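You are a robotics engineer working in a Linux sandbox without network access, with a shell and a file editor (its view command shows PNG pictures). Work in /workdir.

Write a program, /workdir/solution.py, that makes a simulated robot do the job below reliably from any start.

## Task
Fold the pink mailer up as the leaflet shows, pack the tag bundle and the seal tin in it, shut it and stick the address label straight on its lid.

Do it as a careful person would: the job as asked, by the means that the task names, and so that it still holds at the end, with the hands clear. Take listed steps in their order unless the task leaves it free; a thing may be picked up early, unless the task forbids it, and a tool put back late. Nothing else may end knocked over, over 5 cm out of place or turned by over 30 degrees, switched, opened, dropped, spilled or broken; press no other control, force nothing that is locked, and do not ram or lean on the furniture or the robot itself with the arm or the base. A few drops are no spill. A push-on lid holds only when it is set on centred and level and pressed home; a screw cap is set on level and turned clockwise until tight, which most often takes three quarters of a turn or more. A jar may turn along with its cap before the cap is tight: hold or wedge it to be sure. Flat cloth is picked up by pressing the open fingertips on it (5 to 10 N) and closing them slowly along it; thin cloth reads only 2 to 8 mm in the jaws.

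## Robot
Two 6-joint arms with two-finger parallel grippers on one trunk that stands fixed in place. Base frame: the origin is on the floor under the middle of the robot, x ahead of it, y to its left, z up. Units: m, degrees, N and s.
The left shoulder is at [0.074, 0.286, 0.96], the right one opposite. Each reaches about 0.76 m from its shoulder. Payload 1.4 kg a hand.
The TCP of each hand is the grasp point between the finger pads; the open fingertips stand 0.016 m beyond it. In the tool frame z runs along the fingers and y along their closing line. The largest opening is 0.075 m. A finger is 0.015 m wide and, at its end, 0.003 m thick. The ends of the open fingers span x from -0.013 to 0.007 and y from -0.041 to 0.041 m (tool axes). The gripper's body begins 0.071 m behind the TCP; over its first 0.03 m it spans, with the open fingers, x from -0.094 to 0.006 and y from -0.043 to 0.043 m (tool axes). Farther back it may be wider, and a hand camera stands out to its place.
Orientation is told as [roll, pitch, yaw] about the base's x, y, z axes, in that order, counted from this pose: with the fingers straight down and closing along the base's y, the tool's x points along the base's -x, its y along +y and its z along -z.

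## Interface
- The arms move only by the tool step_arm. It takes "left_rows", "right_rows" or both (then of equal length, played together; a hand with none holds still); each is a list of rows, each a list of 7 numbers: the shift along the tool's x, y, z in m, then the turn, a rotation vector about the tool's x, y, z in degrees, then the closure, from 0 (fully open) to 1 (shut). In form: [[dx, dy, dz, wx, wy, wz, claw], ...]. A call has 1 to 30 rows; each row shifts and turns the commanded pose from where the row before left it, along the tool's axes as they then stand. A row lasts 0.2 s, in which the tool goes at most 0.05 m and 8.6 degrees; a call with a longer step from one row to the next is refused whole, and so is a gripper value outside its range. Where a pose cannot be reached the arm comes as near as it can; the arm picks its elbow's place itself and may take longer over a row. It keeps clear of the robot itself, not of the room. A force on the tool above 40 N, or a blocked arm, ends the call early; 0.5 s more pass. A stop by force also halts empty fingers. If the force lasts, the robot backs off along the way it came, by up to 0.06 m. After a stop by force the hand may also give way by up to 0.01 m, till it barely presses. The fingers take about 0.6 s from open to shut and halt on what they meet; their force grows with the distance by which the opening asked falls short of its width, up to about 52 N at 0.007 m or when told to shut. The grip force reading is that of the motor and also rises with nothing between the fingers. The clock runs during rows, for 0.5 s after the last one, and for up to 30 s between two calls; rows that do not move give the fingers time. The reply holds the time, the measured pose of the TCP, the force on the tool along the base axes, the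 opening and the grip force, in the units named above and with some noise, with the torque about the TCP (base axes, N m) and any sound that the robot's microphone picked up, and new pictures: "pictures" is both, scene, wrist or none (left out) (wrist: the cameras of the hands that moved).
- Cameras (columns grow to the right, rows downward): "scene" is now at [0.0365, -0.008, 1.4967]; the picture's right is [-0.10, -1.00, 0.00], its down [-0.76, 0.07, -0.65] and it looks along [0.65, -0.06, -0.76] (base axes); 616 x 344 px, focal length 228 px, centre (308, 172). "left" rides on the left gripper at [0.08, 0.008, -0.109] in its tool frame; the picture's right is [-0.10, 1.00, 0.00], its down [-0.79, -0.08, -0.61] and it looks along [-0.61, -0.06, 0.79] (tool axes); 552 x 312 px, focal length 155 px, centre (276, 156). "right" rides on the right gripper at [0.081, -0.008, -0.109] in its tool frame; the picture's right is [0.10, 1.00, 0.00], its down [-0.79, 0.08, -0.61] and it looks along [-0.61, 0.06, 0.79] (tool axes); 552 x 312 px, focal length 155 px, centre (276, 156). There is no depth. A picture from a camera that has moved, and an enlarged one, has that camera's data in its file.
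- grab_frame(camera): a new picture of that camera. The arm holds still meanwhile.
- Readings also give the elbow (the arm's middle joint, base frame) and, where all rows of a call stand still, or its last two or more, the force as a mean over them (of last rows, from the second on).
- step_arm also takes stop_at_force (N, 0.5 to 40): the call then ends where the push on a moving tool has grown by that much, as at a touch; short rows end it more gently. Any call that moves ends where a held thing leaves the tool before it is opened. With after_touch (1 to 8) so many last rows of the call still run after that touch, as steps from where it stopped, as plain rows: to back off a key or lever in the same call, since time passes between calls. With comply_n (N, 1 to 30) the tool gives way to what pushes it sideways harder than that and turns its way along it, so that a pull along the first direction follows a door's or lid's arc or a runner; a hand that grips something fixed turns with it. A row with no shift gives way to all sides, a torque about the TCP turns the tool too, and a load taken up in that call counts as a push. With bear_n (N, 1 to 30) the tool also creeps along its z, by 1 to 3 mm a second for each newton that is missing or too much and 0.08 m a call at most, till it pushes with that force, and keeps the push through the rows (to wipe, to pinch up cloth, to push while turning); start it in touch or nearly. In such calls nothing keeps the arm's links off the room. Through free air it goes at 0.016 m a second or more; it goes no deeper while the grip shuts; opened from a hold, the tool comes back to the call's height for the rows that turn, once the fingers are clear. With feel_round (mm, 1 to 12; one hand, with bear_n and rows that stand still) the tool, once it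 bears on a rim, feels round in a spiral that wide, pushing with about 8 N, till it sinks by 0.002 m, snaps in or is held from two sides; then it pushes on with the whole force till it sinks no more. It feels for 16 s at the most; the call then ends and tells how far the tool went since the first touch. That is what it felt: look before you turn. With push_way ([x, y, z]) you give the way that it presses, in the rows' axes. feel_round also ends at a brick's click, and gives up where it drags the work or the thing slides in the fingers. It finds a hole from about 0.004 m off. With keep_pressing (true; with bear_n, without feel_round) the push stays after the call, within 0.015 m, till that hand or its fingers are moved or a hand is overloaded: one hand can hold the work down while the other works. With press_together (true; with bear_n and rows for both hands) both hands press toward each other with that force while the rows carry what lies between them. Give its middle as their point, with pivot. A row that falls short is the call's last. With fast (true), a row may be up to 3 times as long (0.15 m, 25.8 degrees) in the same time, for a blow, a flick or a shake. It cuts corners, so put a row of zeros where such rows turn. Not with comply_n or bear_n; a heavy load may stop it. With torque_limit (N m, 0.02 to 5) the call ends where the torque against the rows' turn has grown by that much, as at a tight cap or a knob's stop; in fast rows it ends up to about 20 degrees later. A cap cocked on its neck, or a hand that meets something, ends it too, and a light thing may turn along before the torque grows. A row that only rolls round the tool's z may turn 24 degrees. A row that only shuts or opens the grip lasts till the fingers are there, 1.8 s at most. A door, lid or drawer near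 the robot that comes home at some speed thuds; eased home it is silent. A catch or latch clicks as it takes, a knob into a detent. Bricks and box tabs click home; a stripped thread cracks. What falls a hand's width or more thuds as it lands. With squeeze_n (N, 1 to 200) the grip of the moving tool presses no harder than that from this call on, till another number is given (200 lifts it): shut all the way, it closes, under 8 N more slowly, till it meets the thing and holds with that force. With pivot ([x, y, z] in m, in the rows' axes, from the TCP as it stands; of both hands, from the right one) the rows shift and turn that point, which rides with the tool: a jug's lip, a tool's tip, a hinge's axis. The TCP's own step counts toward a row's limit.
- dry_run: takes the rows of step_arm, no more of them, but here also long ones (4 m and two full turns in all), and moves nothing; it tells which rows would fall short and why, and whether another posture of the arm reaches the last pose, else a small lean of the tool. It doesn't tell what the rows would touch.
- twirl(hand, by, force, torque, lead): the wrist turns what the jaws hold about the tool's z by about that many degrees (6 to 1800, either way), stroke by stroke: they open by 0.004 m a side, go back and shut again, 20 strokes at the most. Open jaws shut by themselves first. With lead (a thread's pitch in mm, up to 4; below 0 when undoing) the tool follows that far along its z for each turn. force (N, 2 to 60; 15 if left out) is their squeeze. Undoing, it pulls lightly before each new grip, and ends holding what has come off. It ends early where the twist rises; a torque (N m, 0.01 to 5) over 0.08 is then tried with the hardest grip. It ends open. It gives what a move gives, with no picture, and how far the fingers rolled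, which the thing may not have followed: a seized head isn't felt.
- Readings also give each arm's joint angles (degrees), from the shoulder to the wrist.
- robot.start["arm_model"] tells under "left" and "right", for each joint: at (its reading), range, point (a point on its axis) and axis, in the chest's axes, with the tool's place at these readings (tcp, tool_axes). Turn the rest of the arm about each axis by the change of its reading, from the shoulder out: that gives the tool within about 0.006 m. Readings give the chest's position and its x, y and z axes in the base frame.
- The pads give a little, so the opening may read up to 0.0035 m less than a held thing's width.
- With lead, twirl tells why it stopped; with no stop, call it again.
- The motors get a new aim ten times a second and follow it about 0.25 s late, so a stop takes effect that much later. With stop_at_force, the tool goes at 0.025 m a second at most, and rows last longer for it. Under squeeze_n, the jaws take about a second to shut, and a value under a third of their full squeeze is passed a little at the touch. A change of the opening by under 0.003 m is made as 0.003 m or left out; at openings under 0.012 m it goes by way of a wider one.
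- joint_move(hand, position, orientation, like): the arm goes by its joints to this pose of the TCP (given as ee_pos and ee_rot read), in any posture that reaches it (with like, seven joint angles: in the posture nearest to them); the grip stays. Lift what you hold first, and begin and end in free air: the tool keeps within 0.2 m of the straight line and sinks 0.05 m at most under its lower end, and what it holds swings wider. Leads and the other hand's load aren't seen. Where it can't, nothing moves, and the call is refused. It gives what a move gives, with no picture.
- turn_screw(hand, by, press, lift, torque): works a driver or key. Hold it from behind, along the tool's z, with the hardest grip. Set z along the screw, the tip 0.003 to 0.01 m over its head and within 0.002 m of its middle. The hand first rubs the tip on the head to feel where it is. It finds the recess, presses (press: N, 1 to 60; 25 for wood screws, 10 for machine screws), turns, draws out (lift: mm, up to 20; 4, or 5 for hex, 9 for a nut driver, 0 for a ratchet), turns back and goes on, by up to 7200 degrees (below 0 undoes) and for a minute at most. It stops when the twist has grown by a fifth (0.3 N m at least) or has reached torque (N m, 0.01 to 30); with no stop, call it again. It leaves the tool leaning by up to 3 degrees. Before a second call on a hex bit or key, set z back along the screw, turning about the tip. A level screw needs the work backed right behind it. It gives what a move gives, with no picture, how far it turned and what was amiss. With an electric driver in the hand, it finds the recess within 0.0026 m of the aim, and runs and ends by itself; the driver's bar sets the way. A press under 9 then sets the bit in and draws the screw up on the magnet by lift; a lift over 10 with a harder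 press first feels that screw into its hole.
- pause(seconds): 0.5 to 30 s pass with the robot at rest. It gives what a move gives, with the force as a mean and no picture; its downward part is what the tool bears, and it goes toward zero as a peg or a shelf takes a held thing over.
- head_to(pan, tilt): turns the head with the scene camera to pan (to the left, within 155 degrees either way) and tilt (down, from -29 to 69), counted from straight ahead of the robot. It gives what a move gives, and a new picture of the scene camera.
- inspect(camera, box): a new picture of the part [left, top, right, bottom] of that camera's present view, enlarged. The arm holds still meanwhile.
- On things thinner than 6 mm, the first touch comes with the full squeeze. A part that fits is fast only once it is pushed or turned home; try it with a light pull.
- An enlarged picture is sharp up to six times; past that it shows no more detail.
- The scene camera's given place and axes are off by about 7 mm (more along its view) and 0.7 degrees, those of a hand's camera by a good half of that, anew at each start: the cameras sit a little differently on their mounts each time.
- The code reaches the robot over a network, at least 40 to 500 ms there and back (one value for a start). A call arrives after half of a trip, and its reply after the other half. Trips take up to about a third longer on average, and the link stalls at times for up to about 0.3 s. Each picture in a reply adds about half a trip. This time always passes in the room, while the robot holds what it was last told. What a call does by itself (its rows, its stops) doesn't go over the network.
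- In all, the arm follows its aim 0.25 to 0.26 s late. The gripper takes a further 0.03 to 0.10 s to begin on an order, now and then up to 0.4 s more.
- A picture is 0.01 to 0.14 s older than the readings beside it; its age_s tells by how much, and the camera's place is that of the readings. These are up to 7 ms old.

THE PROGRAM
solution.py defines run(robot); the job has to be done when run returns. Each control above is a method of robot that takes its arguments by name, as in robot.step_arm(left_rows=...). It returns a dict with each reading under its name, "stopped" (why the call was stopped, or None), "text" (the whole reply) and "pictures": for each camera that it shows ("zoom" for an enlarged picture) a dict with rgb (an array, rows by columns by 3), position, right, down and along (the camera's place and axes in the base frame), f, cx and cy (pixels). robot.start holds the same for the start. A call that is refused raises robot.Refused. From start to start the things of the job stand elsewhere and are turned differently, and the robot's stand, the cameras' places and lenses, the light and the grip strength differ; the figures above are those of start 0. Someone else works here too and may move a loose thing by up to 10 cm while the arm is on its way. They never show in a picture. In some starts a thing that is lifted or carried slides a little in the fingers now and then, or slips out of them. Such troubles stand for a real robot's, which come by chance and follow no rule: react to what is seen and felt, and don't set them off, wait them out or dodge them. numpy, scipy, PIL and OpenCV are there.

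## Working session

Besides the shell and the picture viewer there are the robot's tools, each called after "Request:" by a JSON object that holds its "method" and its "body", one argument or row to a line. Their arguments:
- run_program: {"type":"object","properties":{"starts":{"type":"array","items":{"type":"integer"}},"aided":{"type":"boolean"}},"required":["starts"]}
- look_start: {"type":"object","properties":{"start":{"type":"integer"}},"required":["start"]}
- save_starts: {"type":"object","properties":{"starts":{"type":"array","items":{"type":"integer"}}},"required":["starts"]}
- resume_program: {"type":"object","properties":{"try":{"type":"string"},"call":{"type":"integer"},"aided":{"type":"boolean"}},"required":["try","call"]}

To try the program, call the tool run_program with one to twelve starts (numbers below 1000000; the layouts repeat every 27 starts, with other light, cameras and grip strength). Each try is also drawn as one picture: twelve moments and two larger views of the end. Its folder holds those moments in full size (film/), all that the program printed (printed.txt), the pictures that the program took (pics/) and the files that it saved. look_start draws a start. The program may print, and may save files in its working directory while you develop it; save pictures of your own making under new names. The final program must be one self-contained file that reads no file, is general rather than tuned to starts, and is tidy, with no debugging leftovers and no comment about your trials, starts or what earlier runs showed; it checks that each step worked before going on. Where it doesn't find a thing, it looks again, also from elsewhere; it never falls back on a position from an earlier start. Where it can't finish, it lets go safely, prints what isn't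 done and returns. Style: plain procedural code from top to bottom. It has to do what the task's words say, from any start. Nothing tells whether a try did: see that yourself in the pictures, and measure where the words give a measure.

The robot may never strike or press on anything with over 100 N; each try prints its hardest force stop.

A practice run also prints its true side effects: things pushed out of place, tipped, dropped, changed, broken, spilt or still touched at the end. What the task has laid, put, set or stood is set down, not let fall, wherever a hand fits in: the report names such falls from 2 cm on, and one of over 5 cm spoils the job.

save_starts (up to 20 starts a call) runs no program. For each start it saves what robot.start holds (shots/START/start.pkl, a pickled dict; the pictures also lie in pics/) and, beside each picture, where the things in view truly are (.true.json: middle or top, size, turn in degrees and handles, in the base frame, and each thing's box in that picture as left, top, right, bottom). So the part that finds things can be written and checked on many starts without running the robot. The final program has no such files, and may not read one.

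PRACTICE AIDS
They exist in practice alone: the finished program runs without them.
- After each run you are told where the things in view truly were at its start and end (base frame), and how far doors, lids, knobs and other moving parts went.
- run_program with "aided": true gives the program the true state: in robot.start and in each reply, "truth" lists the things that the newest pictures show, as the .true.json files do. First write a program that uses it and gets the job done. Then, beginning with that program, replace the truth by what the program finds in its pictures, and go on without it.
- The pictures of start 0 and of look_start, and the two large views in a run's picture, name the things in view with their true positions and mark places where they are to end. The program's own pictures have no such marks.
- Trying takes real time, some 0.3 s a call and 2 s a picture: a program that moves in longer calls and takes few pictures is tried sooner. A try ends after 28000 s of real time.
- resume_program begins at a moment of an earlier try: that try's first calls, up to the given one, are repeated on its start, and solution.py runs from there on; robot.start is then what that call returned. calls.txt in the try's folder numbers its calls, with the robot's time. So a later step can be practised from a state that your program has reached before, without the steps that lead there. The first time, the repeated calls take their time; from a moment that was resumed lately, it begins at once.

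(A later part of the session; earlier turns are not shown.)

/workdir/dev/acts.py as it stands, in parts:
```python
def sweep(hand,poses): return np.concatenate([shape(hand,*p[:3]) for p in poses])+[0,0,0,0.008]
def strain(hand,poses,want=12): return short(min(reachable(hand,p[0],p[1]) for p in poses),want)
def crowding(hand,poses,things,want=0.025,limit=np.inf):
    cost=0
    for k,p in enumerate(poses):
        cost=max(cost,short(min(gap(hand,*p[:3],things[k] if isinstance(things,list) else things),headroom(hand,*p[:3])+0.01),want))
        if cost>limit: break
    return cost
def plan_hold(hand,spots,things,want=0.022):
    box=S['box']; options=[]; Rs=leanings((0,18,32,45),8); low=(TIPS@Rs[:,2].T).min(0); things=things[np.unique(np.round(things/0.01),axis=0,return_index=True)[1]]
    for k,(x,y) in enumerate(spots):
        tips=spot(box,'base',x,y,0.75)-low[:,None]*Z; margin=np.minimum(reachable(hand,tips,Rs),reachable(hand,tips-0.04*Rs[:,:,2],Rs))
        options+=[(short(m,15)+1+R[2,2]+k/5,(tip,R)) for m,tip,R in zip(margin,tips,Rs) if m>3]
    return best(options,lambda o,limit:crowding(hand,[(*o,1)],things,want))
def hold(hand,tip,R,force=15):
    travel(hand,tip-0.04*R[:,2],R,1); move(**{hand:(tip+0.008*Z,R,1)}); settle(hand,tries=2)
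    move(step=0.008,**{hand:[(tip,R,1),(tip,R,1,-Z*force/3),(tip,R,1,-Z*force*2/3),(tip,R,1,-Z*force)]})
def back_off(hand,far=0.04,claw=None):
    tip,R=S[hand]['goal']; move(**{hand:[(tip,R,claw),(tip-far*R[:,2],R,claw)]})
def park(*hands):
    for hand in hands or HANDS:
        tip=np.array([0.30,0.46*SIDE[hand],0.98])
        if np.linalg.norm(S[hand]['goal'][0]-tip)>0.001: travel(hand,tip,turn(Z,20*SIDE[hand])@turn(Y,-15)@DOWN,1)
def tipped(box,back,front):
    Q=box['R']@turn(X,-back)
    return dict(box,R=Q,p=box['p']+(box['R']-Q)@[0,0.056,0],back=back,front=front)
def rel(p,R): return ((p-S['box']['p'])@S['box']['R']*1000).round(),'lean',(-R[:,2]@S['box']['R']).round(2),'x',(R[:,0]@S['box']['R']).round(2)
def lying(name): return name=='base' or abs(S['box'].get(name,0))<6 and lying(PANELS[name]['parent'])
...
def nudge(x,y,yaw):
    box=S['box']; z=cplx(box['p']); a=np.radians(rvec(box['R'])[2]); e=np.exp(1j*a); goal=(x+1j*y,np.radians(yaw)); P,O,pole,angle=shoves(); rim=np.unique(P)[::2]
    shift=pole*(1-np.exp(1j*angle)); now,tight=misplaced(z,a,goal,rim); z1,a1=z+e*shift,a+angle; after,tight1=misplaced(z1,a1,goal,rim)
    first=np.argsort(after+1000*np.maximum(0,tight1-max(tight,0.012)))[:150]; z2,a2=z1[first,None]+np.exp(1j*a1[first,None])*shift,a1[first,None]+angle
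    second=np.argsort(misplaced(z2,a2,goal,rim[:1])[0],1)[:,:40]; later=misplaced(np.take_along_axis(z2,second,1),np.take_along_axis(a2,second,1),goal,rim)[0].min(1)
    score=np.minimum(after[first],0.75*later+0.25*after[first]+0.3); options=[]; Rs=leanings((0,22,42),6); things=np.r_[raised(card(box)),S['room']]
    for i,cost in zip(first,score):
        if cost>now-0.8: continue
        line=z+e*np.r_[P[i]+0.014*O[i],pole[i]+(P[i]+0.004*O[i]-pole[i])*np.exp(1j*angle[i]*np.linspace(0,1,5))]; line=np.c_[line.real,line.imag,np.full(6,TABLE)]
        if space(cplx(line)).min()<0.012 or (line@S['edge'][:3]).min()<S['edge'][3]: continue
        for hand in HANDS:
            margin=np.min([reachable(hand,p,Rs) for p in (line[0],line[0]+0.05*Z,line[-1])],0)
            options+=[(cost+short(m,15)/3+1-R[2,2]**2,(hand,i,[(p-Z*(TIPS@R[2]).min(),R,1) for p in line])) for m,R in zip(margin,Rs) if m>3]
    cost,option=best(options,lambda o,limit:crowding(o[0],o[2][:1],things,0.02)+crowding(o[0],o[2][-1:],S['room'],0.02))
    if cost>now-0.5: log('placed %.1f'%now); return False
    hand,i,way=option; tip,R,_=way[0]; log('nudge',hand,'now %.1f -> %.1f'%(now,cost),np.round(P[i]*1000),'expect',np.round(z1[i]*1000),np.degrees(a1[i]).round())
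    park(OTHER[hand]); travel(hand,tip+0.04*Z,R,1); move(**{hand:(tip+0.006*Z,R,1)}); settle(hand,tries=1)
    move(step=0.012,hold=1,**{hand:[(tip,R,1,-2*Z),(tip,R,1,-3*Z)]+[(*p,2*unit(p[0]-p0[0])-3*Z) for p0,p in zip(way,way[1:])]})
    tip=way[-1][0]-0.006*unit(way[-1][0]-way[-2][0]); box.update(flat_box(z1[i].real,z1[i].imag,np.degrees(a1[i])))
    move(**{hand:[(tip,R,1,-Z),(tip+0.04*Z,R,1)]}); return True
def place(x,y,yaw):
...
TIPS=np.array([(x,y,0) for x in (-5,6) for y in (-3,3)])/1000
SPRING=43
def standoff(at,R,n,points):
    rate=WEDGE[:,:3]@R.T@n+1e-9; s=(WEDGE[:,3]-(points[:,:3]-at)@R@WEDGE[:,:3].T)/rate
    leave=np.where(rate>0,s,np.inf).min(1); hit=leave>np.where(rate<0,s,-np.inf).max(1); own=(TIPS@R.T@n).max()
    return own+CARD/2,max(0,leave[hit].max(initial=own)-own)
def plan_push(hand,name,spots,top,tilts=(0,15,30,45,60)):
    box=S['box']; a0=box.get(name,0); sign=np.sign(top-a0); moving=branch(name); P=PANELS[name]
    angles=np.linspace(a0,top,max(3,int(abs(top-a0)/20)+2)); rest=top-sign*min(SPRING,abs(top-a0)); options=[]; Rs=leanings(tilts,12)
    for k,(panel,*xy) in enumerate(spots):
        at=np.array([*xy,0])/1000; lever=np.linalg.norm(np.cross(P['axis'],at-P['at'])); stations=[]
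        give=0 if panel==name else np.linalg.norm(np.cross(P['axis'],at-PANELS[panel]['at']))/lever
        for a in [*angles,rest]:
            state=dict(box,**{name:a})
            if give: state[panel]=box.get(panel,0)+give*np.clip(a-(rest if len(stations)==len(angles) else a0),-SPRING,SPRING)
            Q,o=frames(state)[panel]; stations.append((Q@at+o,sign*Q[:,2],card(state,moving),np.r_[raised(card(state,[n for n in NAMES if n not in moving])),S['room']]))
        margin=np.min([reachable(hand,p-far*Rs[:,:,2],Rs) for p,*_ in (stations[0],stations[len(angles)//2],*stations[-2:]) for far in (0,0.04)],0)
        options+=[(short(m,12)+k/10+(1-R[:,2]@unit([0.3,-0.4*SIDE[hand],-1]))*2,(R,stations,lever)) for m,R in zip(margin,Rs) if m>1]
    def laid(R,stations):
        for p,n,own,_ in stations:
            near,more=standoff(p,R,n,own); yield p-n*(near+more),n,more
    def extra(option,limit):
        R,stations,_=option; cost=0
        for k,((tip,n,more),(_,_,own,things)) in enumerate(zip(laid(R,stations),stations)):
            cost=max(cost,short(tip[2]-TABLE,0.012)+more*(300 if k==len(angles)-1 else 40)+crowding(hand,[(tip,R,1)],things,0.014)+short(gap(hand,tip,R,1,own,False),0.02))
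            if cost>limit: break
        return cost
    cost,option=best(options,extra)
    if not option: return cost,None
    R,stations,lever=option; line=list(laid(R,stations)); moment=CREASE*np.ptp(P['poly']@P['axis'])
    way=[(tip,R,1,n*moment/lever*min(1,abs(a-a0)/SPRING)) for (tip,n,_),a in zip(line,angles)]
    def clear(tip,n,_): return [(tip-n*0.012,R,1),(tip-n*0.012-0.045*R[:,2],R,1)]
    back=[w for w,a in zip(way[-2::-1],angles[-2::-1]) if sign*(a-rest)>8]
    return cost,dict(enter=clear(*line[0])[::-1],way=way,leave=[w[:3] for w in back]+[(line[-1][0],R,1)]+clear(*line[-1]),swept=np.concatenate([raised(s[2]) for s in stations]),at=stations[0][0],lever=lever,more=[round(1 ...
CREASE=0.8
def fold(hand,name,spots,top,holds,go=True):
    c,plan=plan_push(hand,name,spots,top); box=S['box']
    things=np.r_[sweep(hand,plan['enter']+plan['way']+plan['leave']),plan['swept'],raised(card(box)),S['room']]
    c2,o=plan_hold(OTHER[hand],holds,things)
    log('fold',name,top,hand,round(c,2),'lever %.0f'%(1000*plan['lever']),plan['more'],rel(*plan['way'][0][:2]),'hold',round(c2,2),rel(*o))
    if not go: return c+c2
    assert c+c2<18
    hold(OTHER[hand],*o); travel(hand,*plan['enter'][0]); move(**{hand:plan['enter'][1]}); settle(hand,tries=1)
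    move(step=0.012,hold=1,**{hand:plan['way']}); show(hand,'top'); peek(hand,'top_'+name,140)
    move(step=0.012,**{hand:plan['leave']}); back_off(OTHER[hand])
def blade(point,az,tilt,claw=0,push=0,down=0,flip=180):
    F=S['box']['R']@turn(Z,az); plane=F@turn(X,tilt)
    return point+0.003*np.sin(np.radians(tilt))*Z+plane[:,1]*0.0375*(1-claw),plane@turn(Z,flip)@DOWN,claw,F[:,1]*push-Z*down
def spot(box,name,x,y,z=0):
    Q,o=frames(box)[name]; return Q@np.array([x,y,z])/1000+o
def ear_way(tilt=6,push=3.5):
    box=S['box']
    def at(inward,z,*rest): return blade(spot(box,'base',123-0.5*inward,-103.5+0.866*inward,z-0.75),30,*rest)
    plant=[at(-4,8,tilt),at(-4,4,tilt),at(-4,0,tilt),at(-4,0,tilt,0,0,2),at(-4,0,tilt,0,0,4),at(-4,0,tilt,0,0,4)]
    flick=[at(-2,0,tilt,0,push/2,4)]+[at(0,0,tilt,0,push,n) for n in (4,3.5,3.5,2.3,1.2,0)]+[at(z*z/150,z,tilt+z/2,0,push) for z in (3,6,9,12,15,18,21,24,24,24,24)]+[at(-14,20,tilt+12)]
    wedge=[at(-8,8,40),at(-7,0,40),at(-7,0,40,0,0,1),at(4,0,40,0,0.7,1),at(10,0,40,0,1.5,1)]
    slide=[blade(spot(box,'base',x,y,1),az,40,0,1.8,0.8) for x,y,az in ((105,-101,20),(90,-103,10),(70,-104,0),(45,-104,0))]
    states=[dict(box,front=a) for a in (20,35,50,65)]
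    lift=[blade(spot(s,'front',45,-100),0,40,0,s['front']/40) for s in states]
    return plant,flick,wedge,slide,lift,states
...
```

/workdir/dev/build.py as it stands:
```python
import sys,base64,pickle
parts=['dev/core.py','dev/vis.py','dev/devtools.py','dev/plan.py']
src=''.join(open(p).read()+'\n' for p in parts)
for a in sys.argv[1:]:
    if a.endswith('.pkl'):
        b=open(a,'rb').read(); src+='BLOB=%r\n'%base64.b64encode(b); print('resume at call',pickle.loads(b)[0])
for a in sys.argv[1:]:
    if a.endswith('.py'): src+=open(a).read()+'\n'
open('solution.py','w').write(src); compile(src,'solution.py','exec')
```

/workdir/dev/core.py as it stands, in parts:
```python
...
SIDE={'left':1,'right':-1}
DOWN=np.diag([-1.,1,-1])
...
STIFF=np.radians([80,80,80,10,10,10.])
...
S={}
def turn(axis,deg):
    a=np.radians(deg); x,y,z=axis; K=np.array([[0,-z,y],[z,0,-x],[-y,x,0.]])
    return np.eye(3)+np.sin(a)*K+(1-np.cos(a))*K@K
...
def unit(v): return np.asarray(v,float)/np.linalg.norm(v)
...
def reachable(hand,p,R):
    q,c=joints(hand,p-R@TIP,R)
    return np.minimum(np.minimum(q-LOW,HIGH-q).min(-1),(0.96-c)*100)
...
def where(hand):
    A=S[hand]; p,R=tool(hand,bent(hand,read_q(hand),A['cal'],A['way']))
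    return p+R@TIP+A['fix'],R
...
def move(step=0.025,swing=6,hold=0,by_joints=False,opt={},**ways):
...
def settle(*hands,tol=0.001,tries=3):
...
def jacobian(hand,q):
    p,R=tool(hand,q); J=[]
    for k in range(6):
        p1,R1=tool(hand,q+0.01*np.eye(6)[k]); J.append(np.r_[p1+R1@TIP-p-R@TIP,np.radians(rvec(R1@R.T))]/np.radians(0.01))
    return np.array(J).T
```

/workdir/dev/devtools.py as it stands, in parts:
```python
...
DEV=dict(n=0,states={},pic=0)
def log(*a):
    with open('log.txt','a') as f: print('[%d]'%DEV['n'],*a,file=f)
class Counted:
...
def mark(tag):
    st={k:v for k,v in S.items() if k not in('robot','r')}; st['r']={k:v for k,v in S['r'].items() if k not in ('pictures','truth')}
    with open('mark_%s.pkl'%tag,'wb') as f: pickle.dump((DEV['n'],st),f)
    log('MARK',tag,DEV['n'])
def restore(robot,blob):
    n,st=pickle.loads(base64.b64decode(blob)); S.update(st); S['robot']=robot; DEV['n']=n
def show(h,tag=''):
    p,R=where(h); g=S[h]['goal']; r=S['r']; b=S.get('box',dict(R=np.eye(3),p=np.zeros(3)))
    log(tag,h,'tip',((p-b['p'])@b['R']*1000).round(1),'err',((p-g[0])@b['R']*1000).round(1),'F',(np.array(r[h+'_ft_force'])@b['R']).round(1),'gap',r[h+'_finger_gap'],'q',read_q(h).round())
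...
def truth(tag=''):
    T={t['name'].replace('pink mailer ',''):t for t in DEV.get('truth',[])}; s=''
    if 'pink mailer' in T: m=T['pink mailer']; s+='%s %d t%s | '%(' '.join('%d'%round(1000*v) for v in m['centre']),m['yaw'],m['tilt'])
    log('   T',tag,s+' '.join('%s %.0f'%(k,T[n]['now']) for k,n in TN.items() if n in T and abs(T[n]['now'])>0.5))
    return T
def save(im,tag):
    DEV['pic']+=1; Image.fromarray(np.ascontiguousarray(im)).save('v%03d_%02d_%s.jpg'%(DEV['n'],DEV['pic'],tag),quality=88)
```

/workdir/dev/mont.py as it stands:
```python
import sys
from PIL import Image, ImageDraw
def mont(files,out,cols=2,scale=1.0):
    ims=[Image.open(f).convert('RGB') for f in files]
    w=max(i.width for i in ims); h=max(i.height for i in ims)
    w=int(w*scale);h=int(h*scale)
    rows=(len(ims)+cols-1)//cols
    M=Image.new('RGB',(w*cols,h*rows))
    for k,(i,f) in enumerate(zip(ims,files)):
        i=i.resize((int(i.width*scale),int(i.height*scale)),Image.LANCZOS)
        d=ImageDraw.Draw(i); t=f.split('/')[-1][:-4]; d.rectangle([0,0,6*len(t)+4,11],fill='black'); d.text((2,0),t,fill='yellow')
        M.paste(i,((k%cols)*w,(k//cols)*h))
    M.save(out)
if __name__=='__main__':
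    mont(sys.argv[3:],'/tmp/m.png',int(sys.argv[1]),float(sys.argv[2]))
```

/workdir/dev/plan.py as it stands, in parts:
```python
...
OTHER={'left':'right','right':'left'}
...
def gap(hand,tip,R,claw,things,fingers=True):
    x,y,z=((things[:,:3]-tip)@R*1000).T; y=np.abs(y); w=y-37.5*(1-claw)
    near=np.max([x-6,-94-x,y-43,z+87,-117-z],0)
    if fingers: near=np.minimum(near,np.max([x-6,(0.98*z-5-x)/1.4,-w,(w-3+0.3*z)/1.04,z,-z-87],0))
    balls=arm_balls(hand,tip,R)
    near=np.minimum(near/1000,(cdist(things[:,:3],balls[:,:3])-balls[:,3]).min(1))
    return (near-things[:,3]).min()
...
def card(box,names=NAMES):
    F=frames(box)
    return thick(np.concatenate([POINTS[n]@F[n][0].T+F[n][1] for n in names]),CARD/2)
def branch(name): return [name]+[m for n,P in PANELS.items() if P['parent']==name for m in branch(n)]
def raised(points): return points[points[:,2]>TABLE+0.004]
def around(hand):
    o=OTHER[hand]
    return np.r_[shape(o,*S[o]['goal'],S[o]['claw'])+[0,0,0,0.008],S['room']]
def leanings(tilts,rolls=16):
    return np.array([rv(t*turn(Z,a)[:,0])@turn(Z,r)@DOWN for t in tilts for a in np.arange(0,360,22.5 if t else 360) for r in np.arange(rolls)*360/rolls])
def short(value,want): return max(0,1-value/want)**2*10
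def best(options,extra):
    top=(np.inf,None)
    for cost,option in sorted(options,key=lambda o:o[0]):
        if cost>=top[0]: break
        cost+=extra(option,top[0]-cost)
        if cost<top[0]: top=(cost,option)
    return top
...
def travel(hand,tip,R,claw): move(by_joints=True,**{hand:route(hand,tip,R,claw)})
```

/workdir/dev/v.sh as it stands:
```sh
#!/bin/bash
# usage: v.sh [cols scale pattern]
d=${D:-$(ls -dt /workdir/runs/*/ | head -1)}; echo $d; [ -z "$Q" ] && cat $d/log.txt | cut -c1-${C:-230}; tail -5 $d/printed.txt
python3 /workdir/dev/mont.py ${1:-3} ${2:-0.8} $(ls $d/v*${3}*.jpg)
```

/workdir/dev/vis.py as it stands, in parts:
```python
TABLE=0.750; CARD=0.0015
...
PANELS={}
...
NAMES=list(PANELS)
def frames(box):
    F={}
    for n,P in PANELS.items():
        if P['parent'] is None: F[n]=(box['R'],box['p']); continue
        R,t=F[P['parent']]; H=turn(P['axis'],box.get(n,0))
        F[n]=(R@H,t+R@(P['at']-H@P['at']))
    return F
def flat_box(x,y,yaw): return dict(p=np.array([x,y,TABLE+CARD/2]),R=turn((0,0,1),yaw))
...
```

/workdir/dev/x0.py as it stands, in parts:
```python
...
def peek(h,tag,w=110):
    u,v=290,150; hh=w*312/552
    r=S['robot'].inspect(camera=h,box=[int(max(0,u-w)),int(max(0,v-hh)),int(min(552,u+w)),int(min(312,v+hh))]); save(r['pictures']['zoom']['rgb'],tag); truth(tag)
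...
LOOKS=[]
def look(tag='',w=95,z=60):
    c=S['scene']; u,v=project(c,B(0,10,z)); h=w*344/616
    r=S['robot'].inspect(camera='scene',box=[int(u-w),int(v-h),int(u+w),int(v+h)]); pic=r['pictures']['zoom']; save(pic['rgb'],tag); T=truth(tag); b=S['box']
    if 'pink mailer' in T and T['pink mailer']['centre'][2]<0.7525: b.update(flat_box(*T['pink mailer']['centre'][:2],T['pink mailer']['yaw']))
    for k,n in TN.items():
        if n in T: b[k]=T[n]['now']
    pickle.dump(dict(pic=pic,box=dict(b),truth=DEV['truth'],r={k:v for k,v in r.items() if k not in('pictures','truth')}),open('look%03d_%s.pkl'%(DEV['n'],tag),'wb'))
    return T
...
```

```bash
cd /workdir; python3 - <<'E'
s=open('dev/acts.py').read()
a=s.index('SPRING=43'); b=s.index('def standoff(')
s=s[:a]+'''CREASE=1.0
def set_by(angle): return max(0,0.6*(angle-12))
def resistance(name,rest,angle):
    P=PANELS[name]; return CREASE*np.ptp(P['poly']@P['axis'])*np.clip((angle-rest)/(12+rest/1.5),0,1)
'''+s[b:]
a=s.index('def plan_push('); b=s.index('def blade(')
s=s[:a]+'''def plan_push(hand,name,spots,top,tilts=(0,15,30,45,60)):
    box=S['box']; a0=box.get(name,0); moving=branch(name); still=[n for n in NAMES if n not in moving]; rest=max(a0,set_by(top))
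    angles=np.linspace(a0,top,max(3,int((top-a0)/20)+2)); options=[]; Rs=leanings(tilts,12); things=np.r_[raised(card(box,still)),S['room']]
    states=[dict(box,**{name:a}) for a in [*angles,rest]]; owns=[card(s,moving) for s in states]
    for k,(panel,x,y) in enumerate(spots):
        stations=[(spot(s,panel,x,y),frames(s)[panel][0][:,2],own) for s,own in zip(states,owns)]
        margin=np.min([reachable(hand,p-far*Rs[:,:,2],Rs) for p,*_ in (stations[0],stations[len(angles)//2],*stations[-2:]) for far in (0,0.04)],0)
        options+=[(short(m,12)+k/8+(1-R[:,2]@unit([0.3,-0.4*SIDE[hand],-1]))*2,(R,stations)) for m,R in zip(margin,Rs) if m>1]
    def laid(R,stations):
        for p,n,own in stations:
            near,more=standoff(p,R,n,own); yield p-n*(near+more),n,more
    def extra(option,limit):
        R,stations=option; cost=0; order=[len(angles)-1,0,*range(1,len(angles)-1)]
        for k,(tip,n,more) in zip(order,laid(R,[stations[k] for k in order])):
            cost=max(cost,short(tip[2]-TABLE,0.008)+more*(300 if k==len(angles)-1 else 60)+short(gap(hand,tip,R,1,stations[k][2],False),0.02))
            if cost<=limit: cost=max(cost,crowding(hand,[(tip,R,1)],things,0.014))
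            if cost>limit: break
        return cost
    cost,(R,stations)=best(options,extra); line=list(laid(R,stations))
    lever=np.linalg.norm(stations[1][0]-stations[0][0])/np.radians(angles[1]-angles[0])
    way=[(tip,R,1,n*resistance(name,a0,a)/lever) for (tip,n,_),a in zip(line,angles)]
    def clear(tip,n,_):
        tip=tip-n*0.012; tip[2]=max(tip[2],TABLE+0.006); return [(tip,R,1),(tip-0.045*R[:,2],R,1)]
    back=[(*w[:3],w[3]*(a-rest)/(top-rest)/2) for w,a in zip(way[-2::-1],angles[-2::-1]) if a>rest+8]
    return cost,dict(enter=clear(*line[0])[::-1],way=way,leave=back+[(line[-1][0],R,1)]+clear(*line[-1]),swept=raised(np.concatenate(owns)),lever=lever,more=[round(1000*l[2]) for l in line])
def lean_in(hand,most=4):
    A=S[hand]; first=A['load']; n=unit(first); give=np.sum((n@jacobian(hand,A['q'])[:3])**2/STIFF)*np.radians(1); more=0
    for _ in range(3):
        behind=(A['goal'][0]-where(hand)[0])@n
        if behind<0.002 or more>=most: break
        more=min(most,more+behind/give); move(hold=1,**{hand:(None,None,None,first+more*n)})
    log('  lean in %.1f + %.1f N'%(np.linalg.norm(first),more))
def fold(hand,name,spots,top,holds,go=True):
    c,plan=plan_push(hand,name,spots,top); box=S['box']
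    things=np.r_[sweep(hand,plan['enter']+plan['way']+plan['leave']),plan['swept'],raised(card(box)),S['room']]
    c2,o=plan_hold(OTHER[hand],holds,things)
    log('fold',name,top,hand,round(c,2),'lever %.0f'%(1000*plan['lever']),plan['more'],rel(*plan['way'][0][:2]),'hold',round(c2,2),rel(*o))
    if not go: return c+c2
    assert c+c2<18
    hold(OTHER[hand],*o); travel(hand,*plan['enter'][0]); move(**{hand:plan['enter'][1]}); settle(hand,tries=1)
    move(step=0.012,hold=1,**{hand:plan['way']}); lean_in(hand); S['robot'].pause(seconds=5); peek(hand,'top_'+name,180)
    move(step=0.015,**{hand:plan['leave']}); box[name]=max(box.get(name,0),set_by(top)); back_off(OTHER[hand])
def pinched(state,name,x,y,az,flip,claw,back=0):
    R=frames(state)[name][0]@turn(Z,az)@turn(X,90)@turn(Z,flip)@DOWN
    return spot(state,name,x,y)-back*R[:,2],R,claw
def plan_pinch(hand,name,grips,states,things):
    options=[]; others=[n for n in NAMES if n!=name]; around=[np.r_[raised(card(s,others)),things] for s in states]
    for k,(x,y,az) in enumerate(grips):
        for flip in (0,180):
            way=[pinched(states[0],name,x,y,az,flip,0.5,0.05)]+[pinched(s,name,x,y,az,flip,c) for s,c in zip([states[0],*states,states[-1]],[0.5]+[1]*len(states)+[0.5])]+[pinched(states[-1],name,x,y,az,flip,0.5,0.05)]
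            options.append((strain(hand,way)+k/10,way))
    return best(options,lambda way,limit:crowding(hand,way,around[:1]*2+around+around[-1:]*2,0.012,limit))
'''+s[b:]
s=s[:s.index('def ear_way(')]+'''def flick_way(x,y,az,reach,rise,flip,tilt=6,push=3.5):
    box=S['box']; inward=turn(Z,az)[:2,1]
    def at(d,z,*rest): return blade(spot(box,'base',*((x,y)+d*inward),z-0.75),az,*rest,flip=flip)
    plant=[at(-4,8,tilt),at(-4,4,tilt),at(-4,0,tilt),at(-4,0,tilt,0,0,2),at(-4,0,tilt,0,0,4),at(-4,0,tilt,0,0,4),at(-2,0,tilt,0,push/2,4)]
    return plant+[at(0,0,tilt,0,push,n) for n in (4,3.5,3.5,2.3,1.2,0)]+[at(z*z/reach/2,z,tilt+12*z/rise,0,push) for z in [*np.linspace(3,rise,8),rise,rise,rise]]+[at(-14,rise-4,tilt+12)]
def swing_way(top):
    box=S['box']
    def at(x,y,az,*rest): return blade(spot(box,'base',x,y,-0.75),az,40,0,*rest)
    under=[blade(spot(box,'base',127,-110,8),30,40),at(126.5,-109.5,30),at(126.5,-109.5,30,0,1),at(121,-100,30,0.7,1),at(117,-95,30,1.5,1)]
    under+=[blade(spot(box,'base',x,y,z),az,40,0,1.2) for x,y,z,az in ((108,-97,4,22),(92,-100,6,12),(72,-101,8,0),(45,-101,10,0))]
    states=[tipped(box,b,4) for b in np.linspace(12,top,5)]
    return under,[blade(spot(s,'front',45,y),0,40,c,1,-0.8*np.cos(np.radians(s['back']))) for s,y,c in zip(states,(-101,-92,-88,-88,-88),(0,0.2,0.4,0.4,0.4))],states
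'''
s=s.replace("def rel(p,R): return ((p-S['box']['p'])@S['box']['R']*1000).round(),'lean',(-R[:,2]@S['box']['R']).round(2),'x',(R[:,0]@S['box']['R']).round(2)","def rel(p,R): return '%d,%d,%d lean %.1f,%.1f x %.1f,%.1f,%.1f'%(*((p-S['box']['p'])@S['box']['R']*1000),*(-R[:,2]@S['box']['R'])[:2],*(R[:,0]@S['box']['R']))")
open('dev/acts.py','w').write(s)
s=open('dev/x0.py').read()
s=s.replace("""    if 'pink mailer' in T and T['pink mailer']['centre'][2]<0.7525: b.update(flat_box(*T['pink mailer']['centre'][:2],T['pink mailer']['yaw']))
""","""    if 'pink mailer' in T:
        m=T['pink mailer']; b.update(flat_box(*m['centre'][:2],m['yaw']))
        if m['centre'][2]>0.754: b.update(p=np.array(m['centre']),R=b['R']@turn(X,-m['tilt']))
""").replace("def look(tag='',w=95,z=60):","def look(tag='',w=100,z=70):")
open('dev/x0.py','w').write(s)
E
cat > dev/e24.py <<'E'
def level(box):
    Q=turn(Z,np.degrees(np.arctan2(box['R'][1,0],box['R'][0,0]))); p=box['p']+(box['R']-Q)@[0,0.056,0]; p[2]=TABLE+CARD/2
    return dict(box,R=Q,p=p)
def run(robot):
    robot=Counted(robot); restore(robot,BLOB); box=S['box']
    flick=flick_way(123,-103.5,30,75,24,180); under,way,states=swing_way(80)
    c,o=plan_hold('left',[(15,85),(-15,85),(-40,85)],np.r_[sweep('right',flick[:1]+under+way),raised(card(states[-1])),S['room']]); log(c,rel(*o)); hold('left',*o)
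    travel('right',flick[0][0]+0.03*Z,flick[0][1],0)
    for k in range(6):
        move(right=flick[0]); settle('right',tries=2); move(step=0.006,right=flick[1:]); peek('right','flick',140)
        if DEV['T']['right front ear']['now']>8: break
    move(step=0.008,right=under[0]); settle('right',tries=2); move(step=0.005,right=under[1:]); show('right'); peek('right','slide',140)
    move(step=0.012,hold=15,right=way); peek('right','swing',200)
    move(step=0.015,right=[w[:3] for w in way[-2:0:-1]]); back_off('right',0.06); park('right'); look('swung'); flat=level(box); rest=box['back']
    states=[tipped(flat,*a) for a in ((rest,box['front']),(rest,30),(rest-5,55),(rest-15,80),(rest-5,55),(rest,38))]
    c,way=plan_pinch('right','front',[(x,-88,az) for az in (0,20,35) for x in (40,55)],states,around('right')); log('pinch',c,rel(*way[1][:2])); assert c<10
    travel('right',*way[0]); move(right=way[1]); move(hold=2,right=way[2]); move(step=0.012,hold=15,right=way[3:6]); peek('right','bent',200); move(step=0.012,right=way[6:8]); move(hold=2,right=way[8]); move(right=way[9])
    back_off('left'); park(); look('free'); mark('b')
    tilted=dict(box); box.update(level(box))
    fold('left','back',[('lid',x,y) for y in (180,210,150) for x in (-60,0,60)],120,[(50,-30),(70,-30),(0,-30)]); park(); look('back1'); mark('c')
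    fold('left','back',[('lid',x,y) for y in (180,210,150) for x in (0,-60,60)],160,[(140,-10),(160,-10),(190,-10)]); park(); look('back2'); mark('d')
    fold('right','front',[('front',x,-98) for x in (-30,-60,30)],160,[(-20,35),(-60,30),(-100,25),(-130,25),(-160,0)]); park(); look('front2'); mark('e')
E
sed -i "s/^    return T$/    DEV['T']=T; return T/" dev/devtools.py
python3 dev/build.py dev/x0.py dev/acts.py dev/e24.py runs/034_start0/mark_a.pkl
```

```text
resume at call 22
```

Request:
{"method": "resume_program", "body": {
  "try": "runs/034_start0",
  "call": 22,
  "aided": true
}}

```text
start 0: the program crashed; ended at 130 s after 34 calls; force stops 1, the hardest at 40 N; side effects: swap box right front ear is still touched; swap box back is still touched; picture: runs/038_start0/film.png
truly, at the start (base frame, m): pink mailer middle [0.428, 0.124, 0.751], turned -103.0 degrees; tag bundle middle [0.436, -0.348, 0.768], turned -18.0 degrees; pink mailer inside top [0.432, 0.123, 0.752], turned -103.0 degrees; seal tin middle [0.412, -0.421, 0.767], turned -18.0 degrees; address label middle [0.464, -0.262, 0.834], turned -18.0 degrees; pink mailer right front ear middle [0.322, 0.038, 0.751], turned to -0.0 degrees (shut 90.0, open 0.0); pink mailer front wall middle [0.345, 0.143, 0.751], turned to 0.0 degrees (shut 90.0, open 0.0); pink mailer right outer wall middle [0.401, 0.012, 0.751], turned to -0.0 degrees (shut 90.0, open 0.0); pink mailer right wall top middle [0.394, -0.019, 0.751], turned to 0.0 degrees (shut 90.0, open 0.0); pink mailer right inner wall middle [0.387, -0.049, 0.751], turned to 0.0 degrees (shut 90.0, open 0.0); pink mailer right back ear middle [0.484, -0.001, 0.751], turned to 0.0 degrees (shut 90.0,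 open 0.0); pink mailer left front ear middle [0.371, 0.248, 0.751], turned to -0.0 degrees (shut 90.0, open 0.0); pink mailer back wall middle [0.511, 0.104, 0.751], turned to -0.0 degrees (shut 90.0, open 0.0); pink mailer left outer wall middle [0.454, 0.236, 0.751], turned to -0.0 degrees (shut 90.0, open 0.0); pink mailer left wall top middle [0.461, 0.266, 0.751], turned to 0.0 degrees (shut 90.0, open 0.0); label feeder middle [0.476, -0.223, 0.796], turned -18.0 degrees
truly, at the end (base frame, m): pink mailer middle [0.392, 0.137, 0.751], turned -61.0 degrees; pink mailer inside top [0.396, 0.139, 0.752], turned -61.0 degrees; address label middle [0.464, -0.262, 0.834], turned -18.0 degrees; pink mailer back wall middle [0.467, 0.178, 0.751], turned to -0.0 degrees (shut 90.0, open 0.0); pink mailer right front ear middle [0.371, 0.002, 0.751], turned to -0.0 degrees (shut 90.0, open 0.0); pink mailer lid middle [0.54, 0.218, 0.751], turned to 0.0 degrees (shut 90.0, open 0.0); pink mailer right outer wall middle [0.448, 0.036, 0.751], turned to 0.0 degrees (shut 90.0, open 0.0); pink mailer right wall top middle [0.463, 0.009, 0.751], turned to -0.0 degrees (shut 90.0, open 0.0); pink mailer right back ear middle [0.517, 0.083, 0.751], turned to 0.0 degrees (shut 90.0, open 0.0); pink mailer right inner wall middle [0.478, -0.018, 0.751], turned to -0.0 degrees (shut 90.0, open 0.0); pink mailer left back ear middle [0.413, 0.272, 0.751], turned to 0.0 degrees (shut 90.0, open 0.0); pink mailer front wall middle [0.318, 0.096, 0.751], turned to 0.7 degrees (shut 90.0, open 0.0); pink mailer right lid wing middle [0.59, 0.132, 0.751], turned to 0.0 degrees (shut 90.0, open 0.0); pink mailer left lid wing middle [0.494, 0.306, 0.751], turned to 0.0 degrees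 (shut 90.0, open 0.0); pink mailer left outer wall middle [0.337, 0.238, 0.751], turned to 0.0 degrees (shut 90.0, open 0.0); pink mailer tuck flap middle [0.611, 0.257, 0.751], turned to 0.0 degrees (shut 90.0, open 0.0)
truly, parts that move: pink mailer right front ear turns from 90 (shut) to 0 (open) degrees: -0 at the start, -0.1 to 1.3 on the way, -0 at the end; pink mailer front wall turns from 90 (shut) to 0 (open) degrees: 0 at the start, 0 to 0.8 on the way, 0.7 at the end; pink mailer right outer wall turns from 90 (shut) to 0 (open) degrees: -0 at the start, -0 to -0 on the way, 0 at the end; pink mailer right wall top turns from 90 (shut) to 0 (open) degrees: 0 at the start, 0 to 0 on the way, -0 at the end; pink mailer right inner wall turns from 90 (shut) to 0 (open) degrees: 0 at the start, 0 to 0 on the way, -0 at the end; pink mailer right back ear turns from 90 (shut) to 0 (open) degrees: 0 at the start, 0 to 0 on the way, 0 at the end; pink mailer left front ear turns from 90 (shut) to 0 (open) degrees: -0 at the start, -0 to -0 on the way, -0 at the end; pink mailer back wall turns from 90 (shut) to 0 (open) degrees: -0 at the start, -0 to -0 on the way, -0 at the end
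Traceback (most recent call last):
  File "solution.py", line 534, in run
    move(step=0.008,right=under[0]); settle('right',tries=2); move(step=0.005,right=under[1:]); show('right'); peek('right','slide',140)
                                                              ~~~~^^^^^^^^^^^^^^^^^^^^^^^^^^^^
  File "solution.py", line 99, in move
    return play(rows,hold,**opt)
  File "solution.py", line 80, in play
    if r['stopped'] or 'out of reach' in r['text']: raise RuntimeError('stop %s %s'%(r['stopped'],[l for l in r['text'].split('\n') if 'reach' in l]))
                                                    ^^^^^^^^^^^^^^^^^^^^^^^^^^^^^^^^^^^^^^^^^^^^^^^^^^^^^^^^^^^^^^^^^^^^^^^^^^^^^^^^^^^^^^^^^^^^^^^^^^
RuntimeError: stop stopped in row 10 (right hand): the force on the tool passed its limit at 40 N (the readings are from after the stop); the commanded pose is now the measured one []
```

```bash
cd /workdir; C=200 dev/v.sh 4 0.55 | grep -v '^ *\(File\|~\|\^\|assert\)'
```

```text
/workdir/runs/038_start0/
[22] 0.2936708968516352 15,85,5 lean -0.6,0.3 x -0.8,-0.4,-0.5
[32]    T flick 392 137 751 -61 t0 | front 1
[35]    T flick 392 137 751 -61 t0 | front 1
[40]    T flick 392 137 751 -61 t0 | front 1
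[45]    T flick 392 137 751 -61 t0 | front 1
[49]    T flick 392 137 751 -61 t0 | front 1 fearR 1
[52]    T flick 392 137 751 -61 t0 | front 1
    return play(rows,hold,**opt)
    if r['stopped'] or 'out of reach' in r['text']: raise RuntimeError('stop %s %s'%(r['stopped'],[l for l in r['text'].split('\n') if 'reach' in l]))
RuntimeError: stop stopped in row 10 (right hand): the force on the tool passed its limit at 40 N (the readings are from after the stop); the commanded pose is now the measured one []
```

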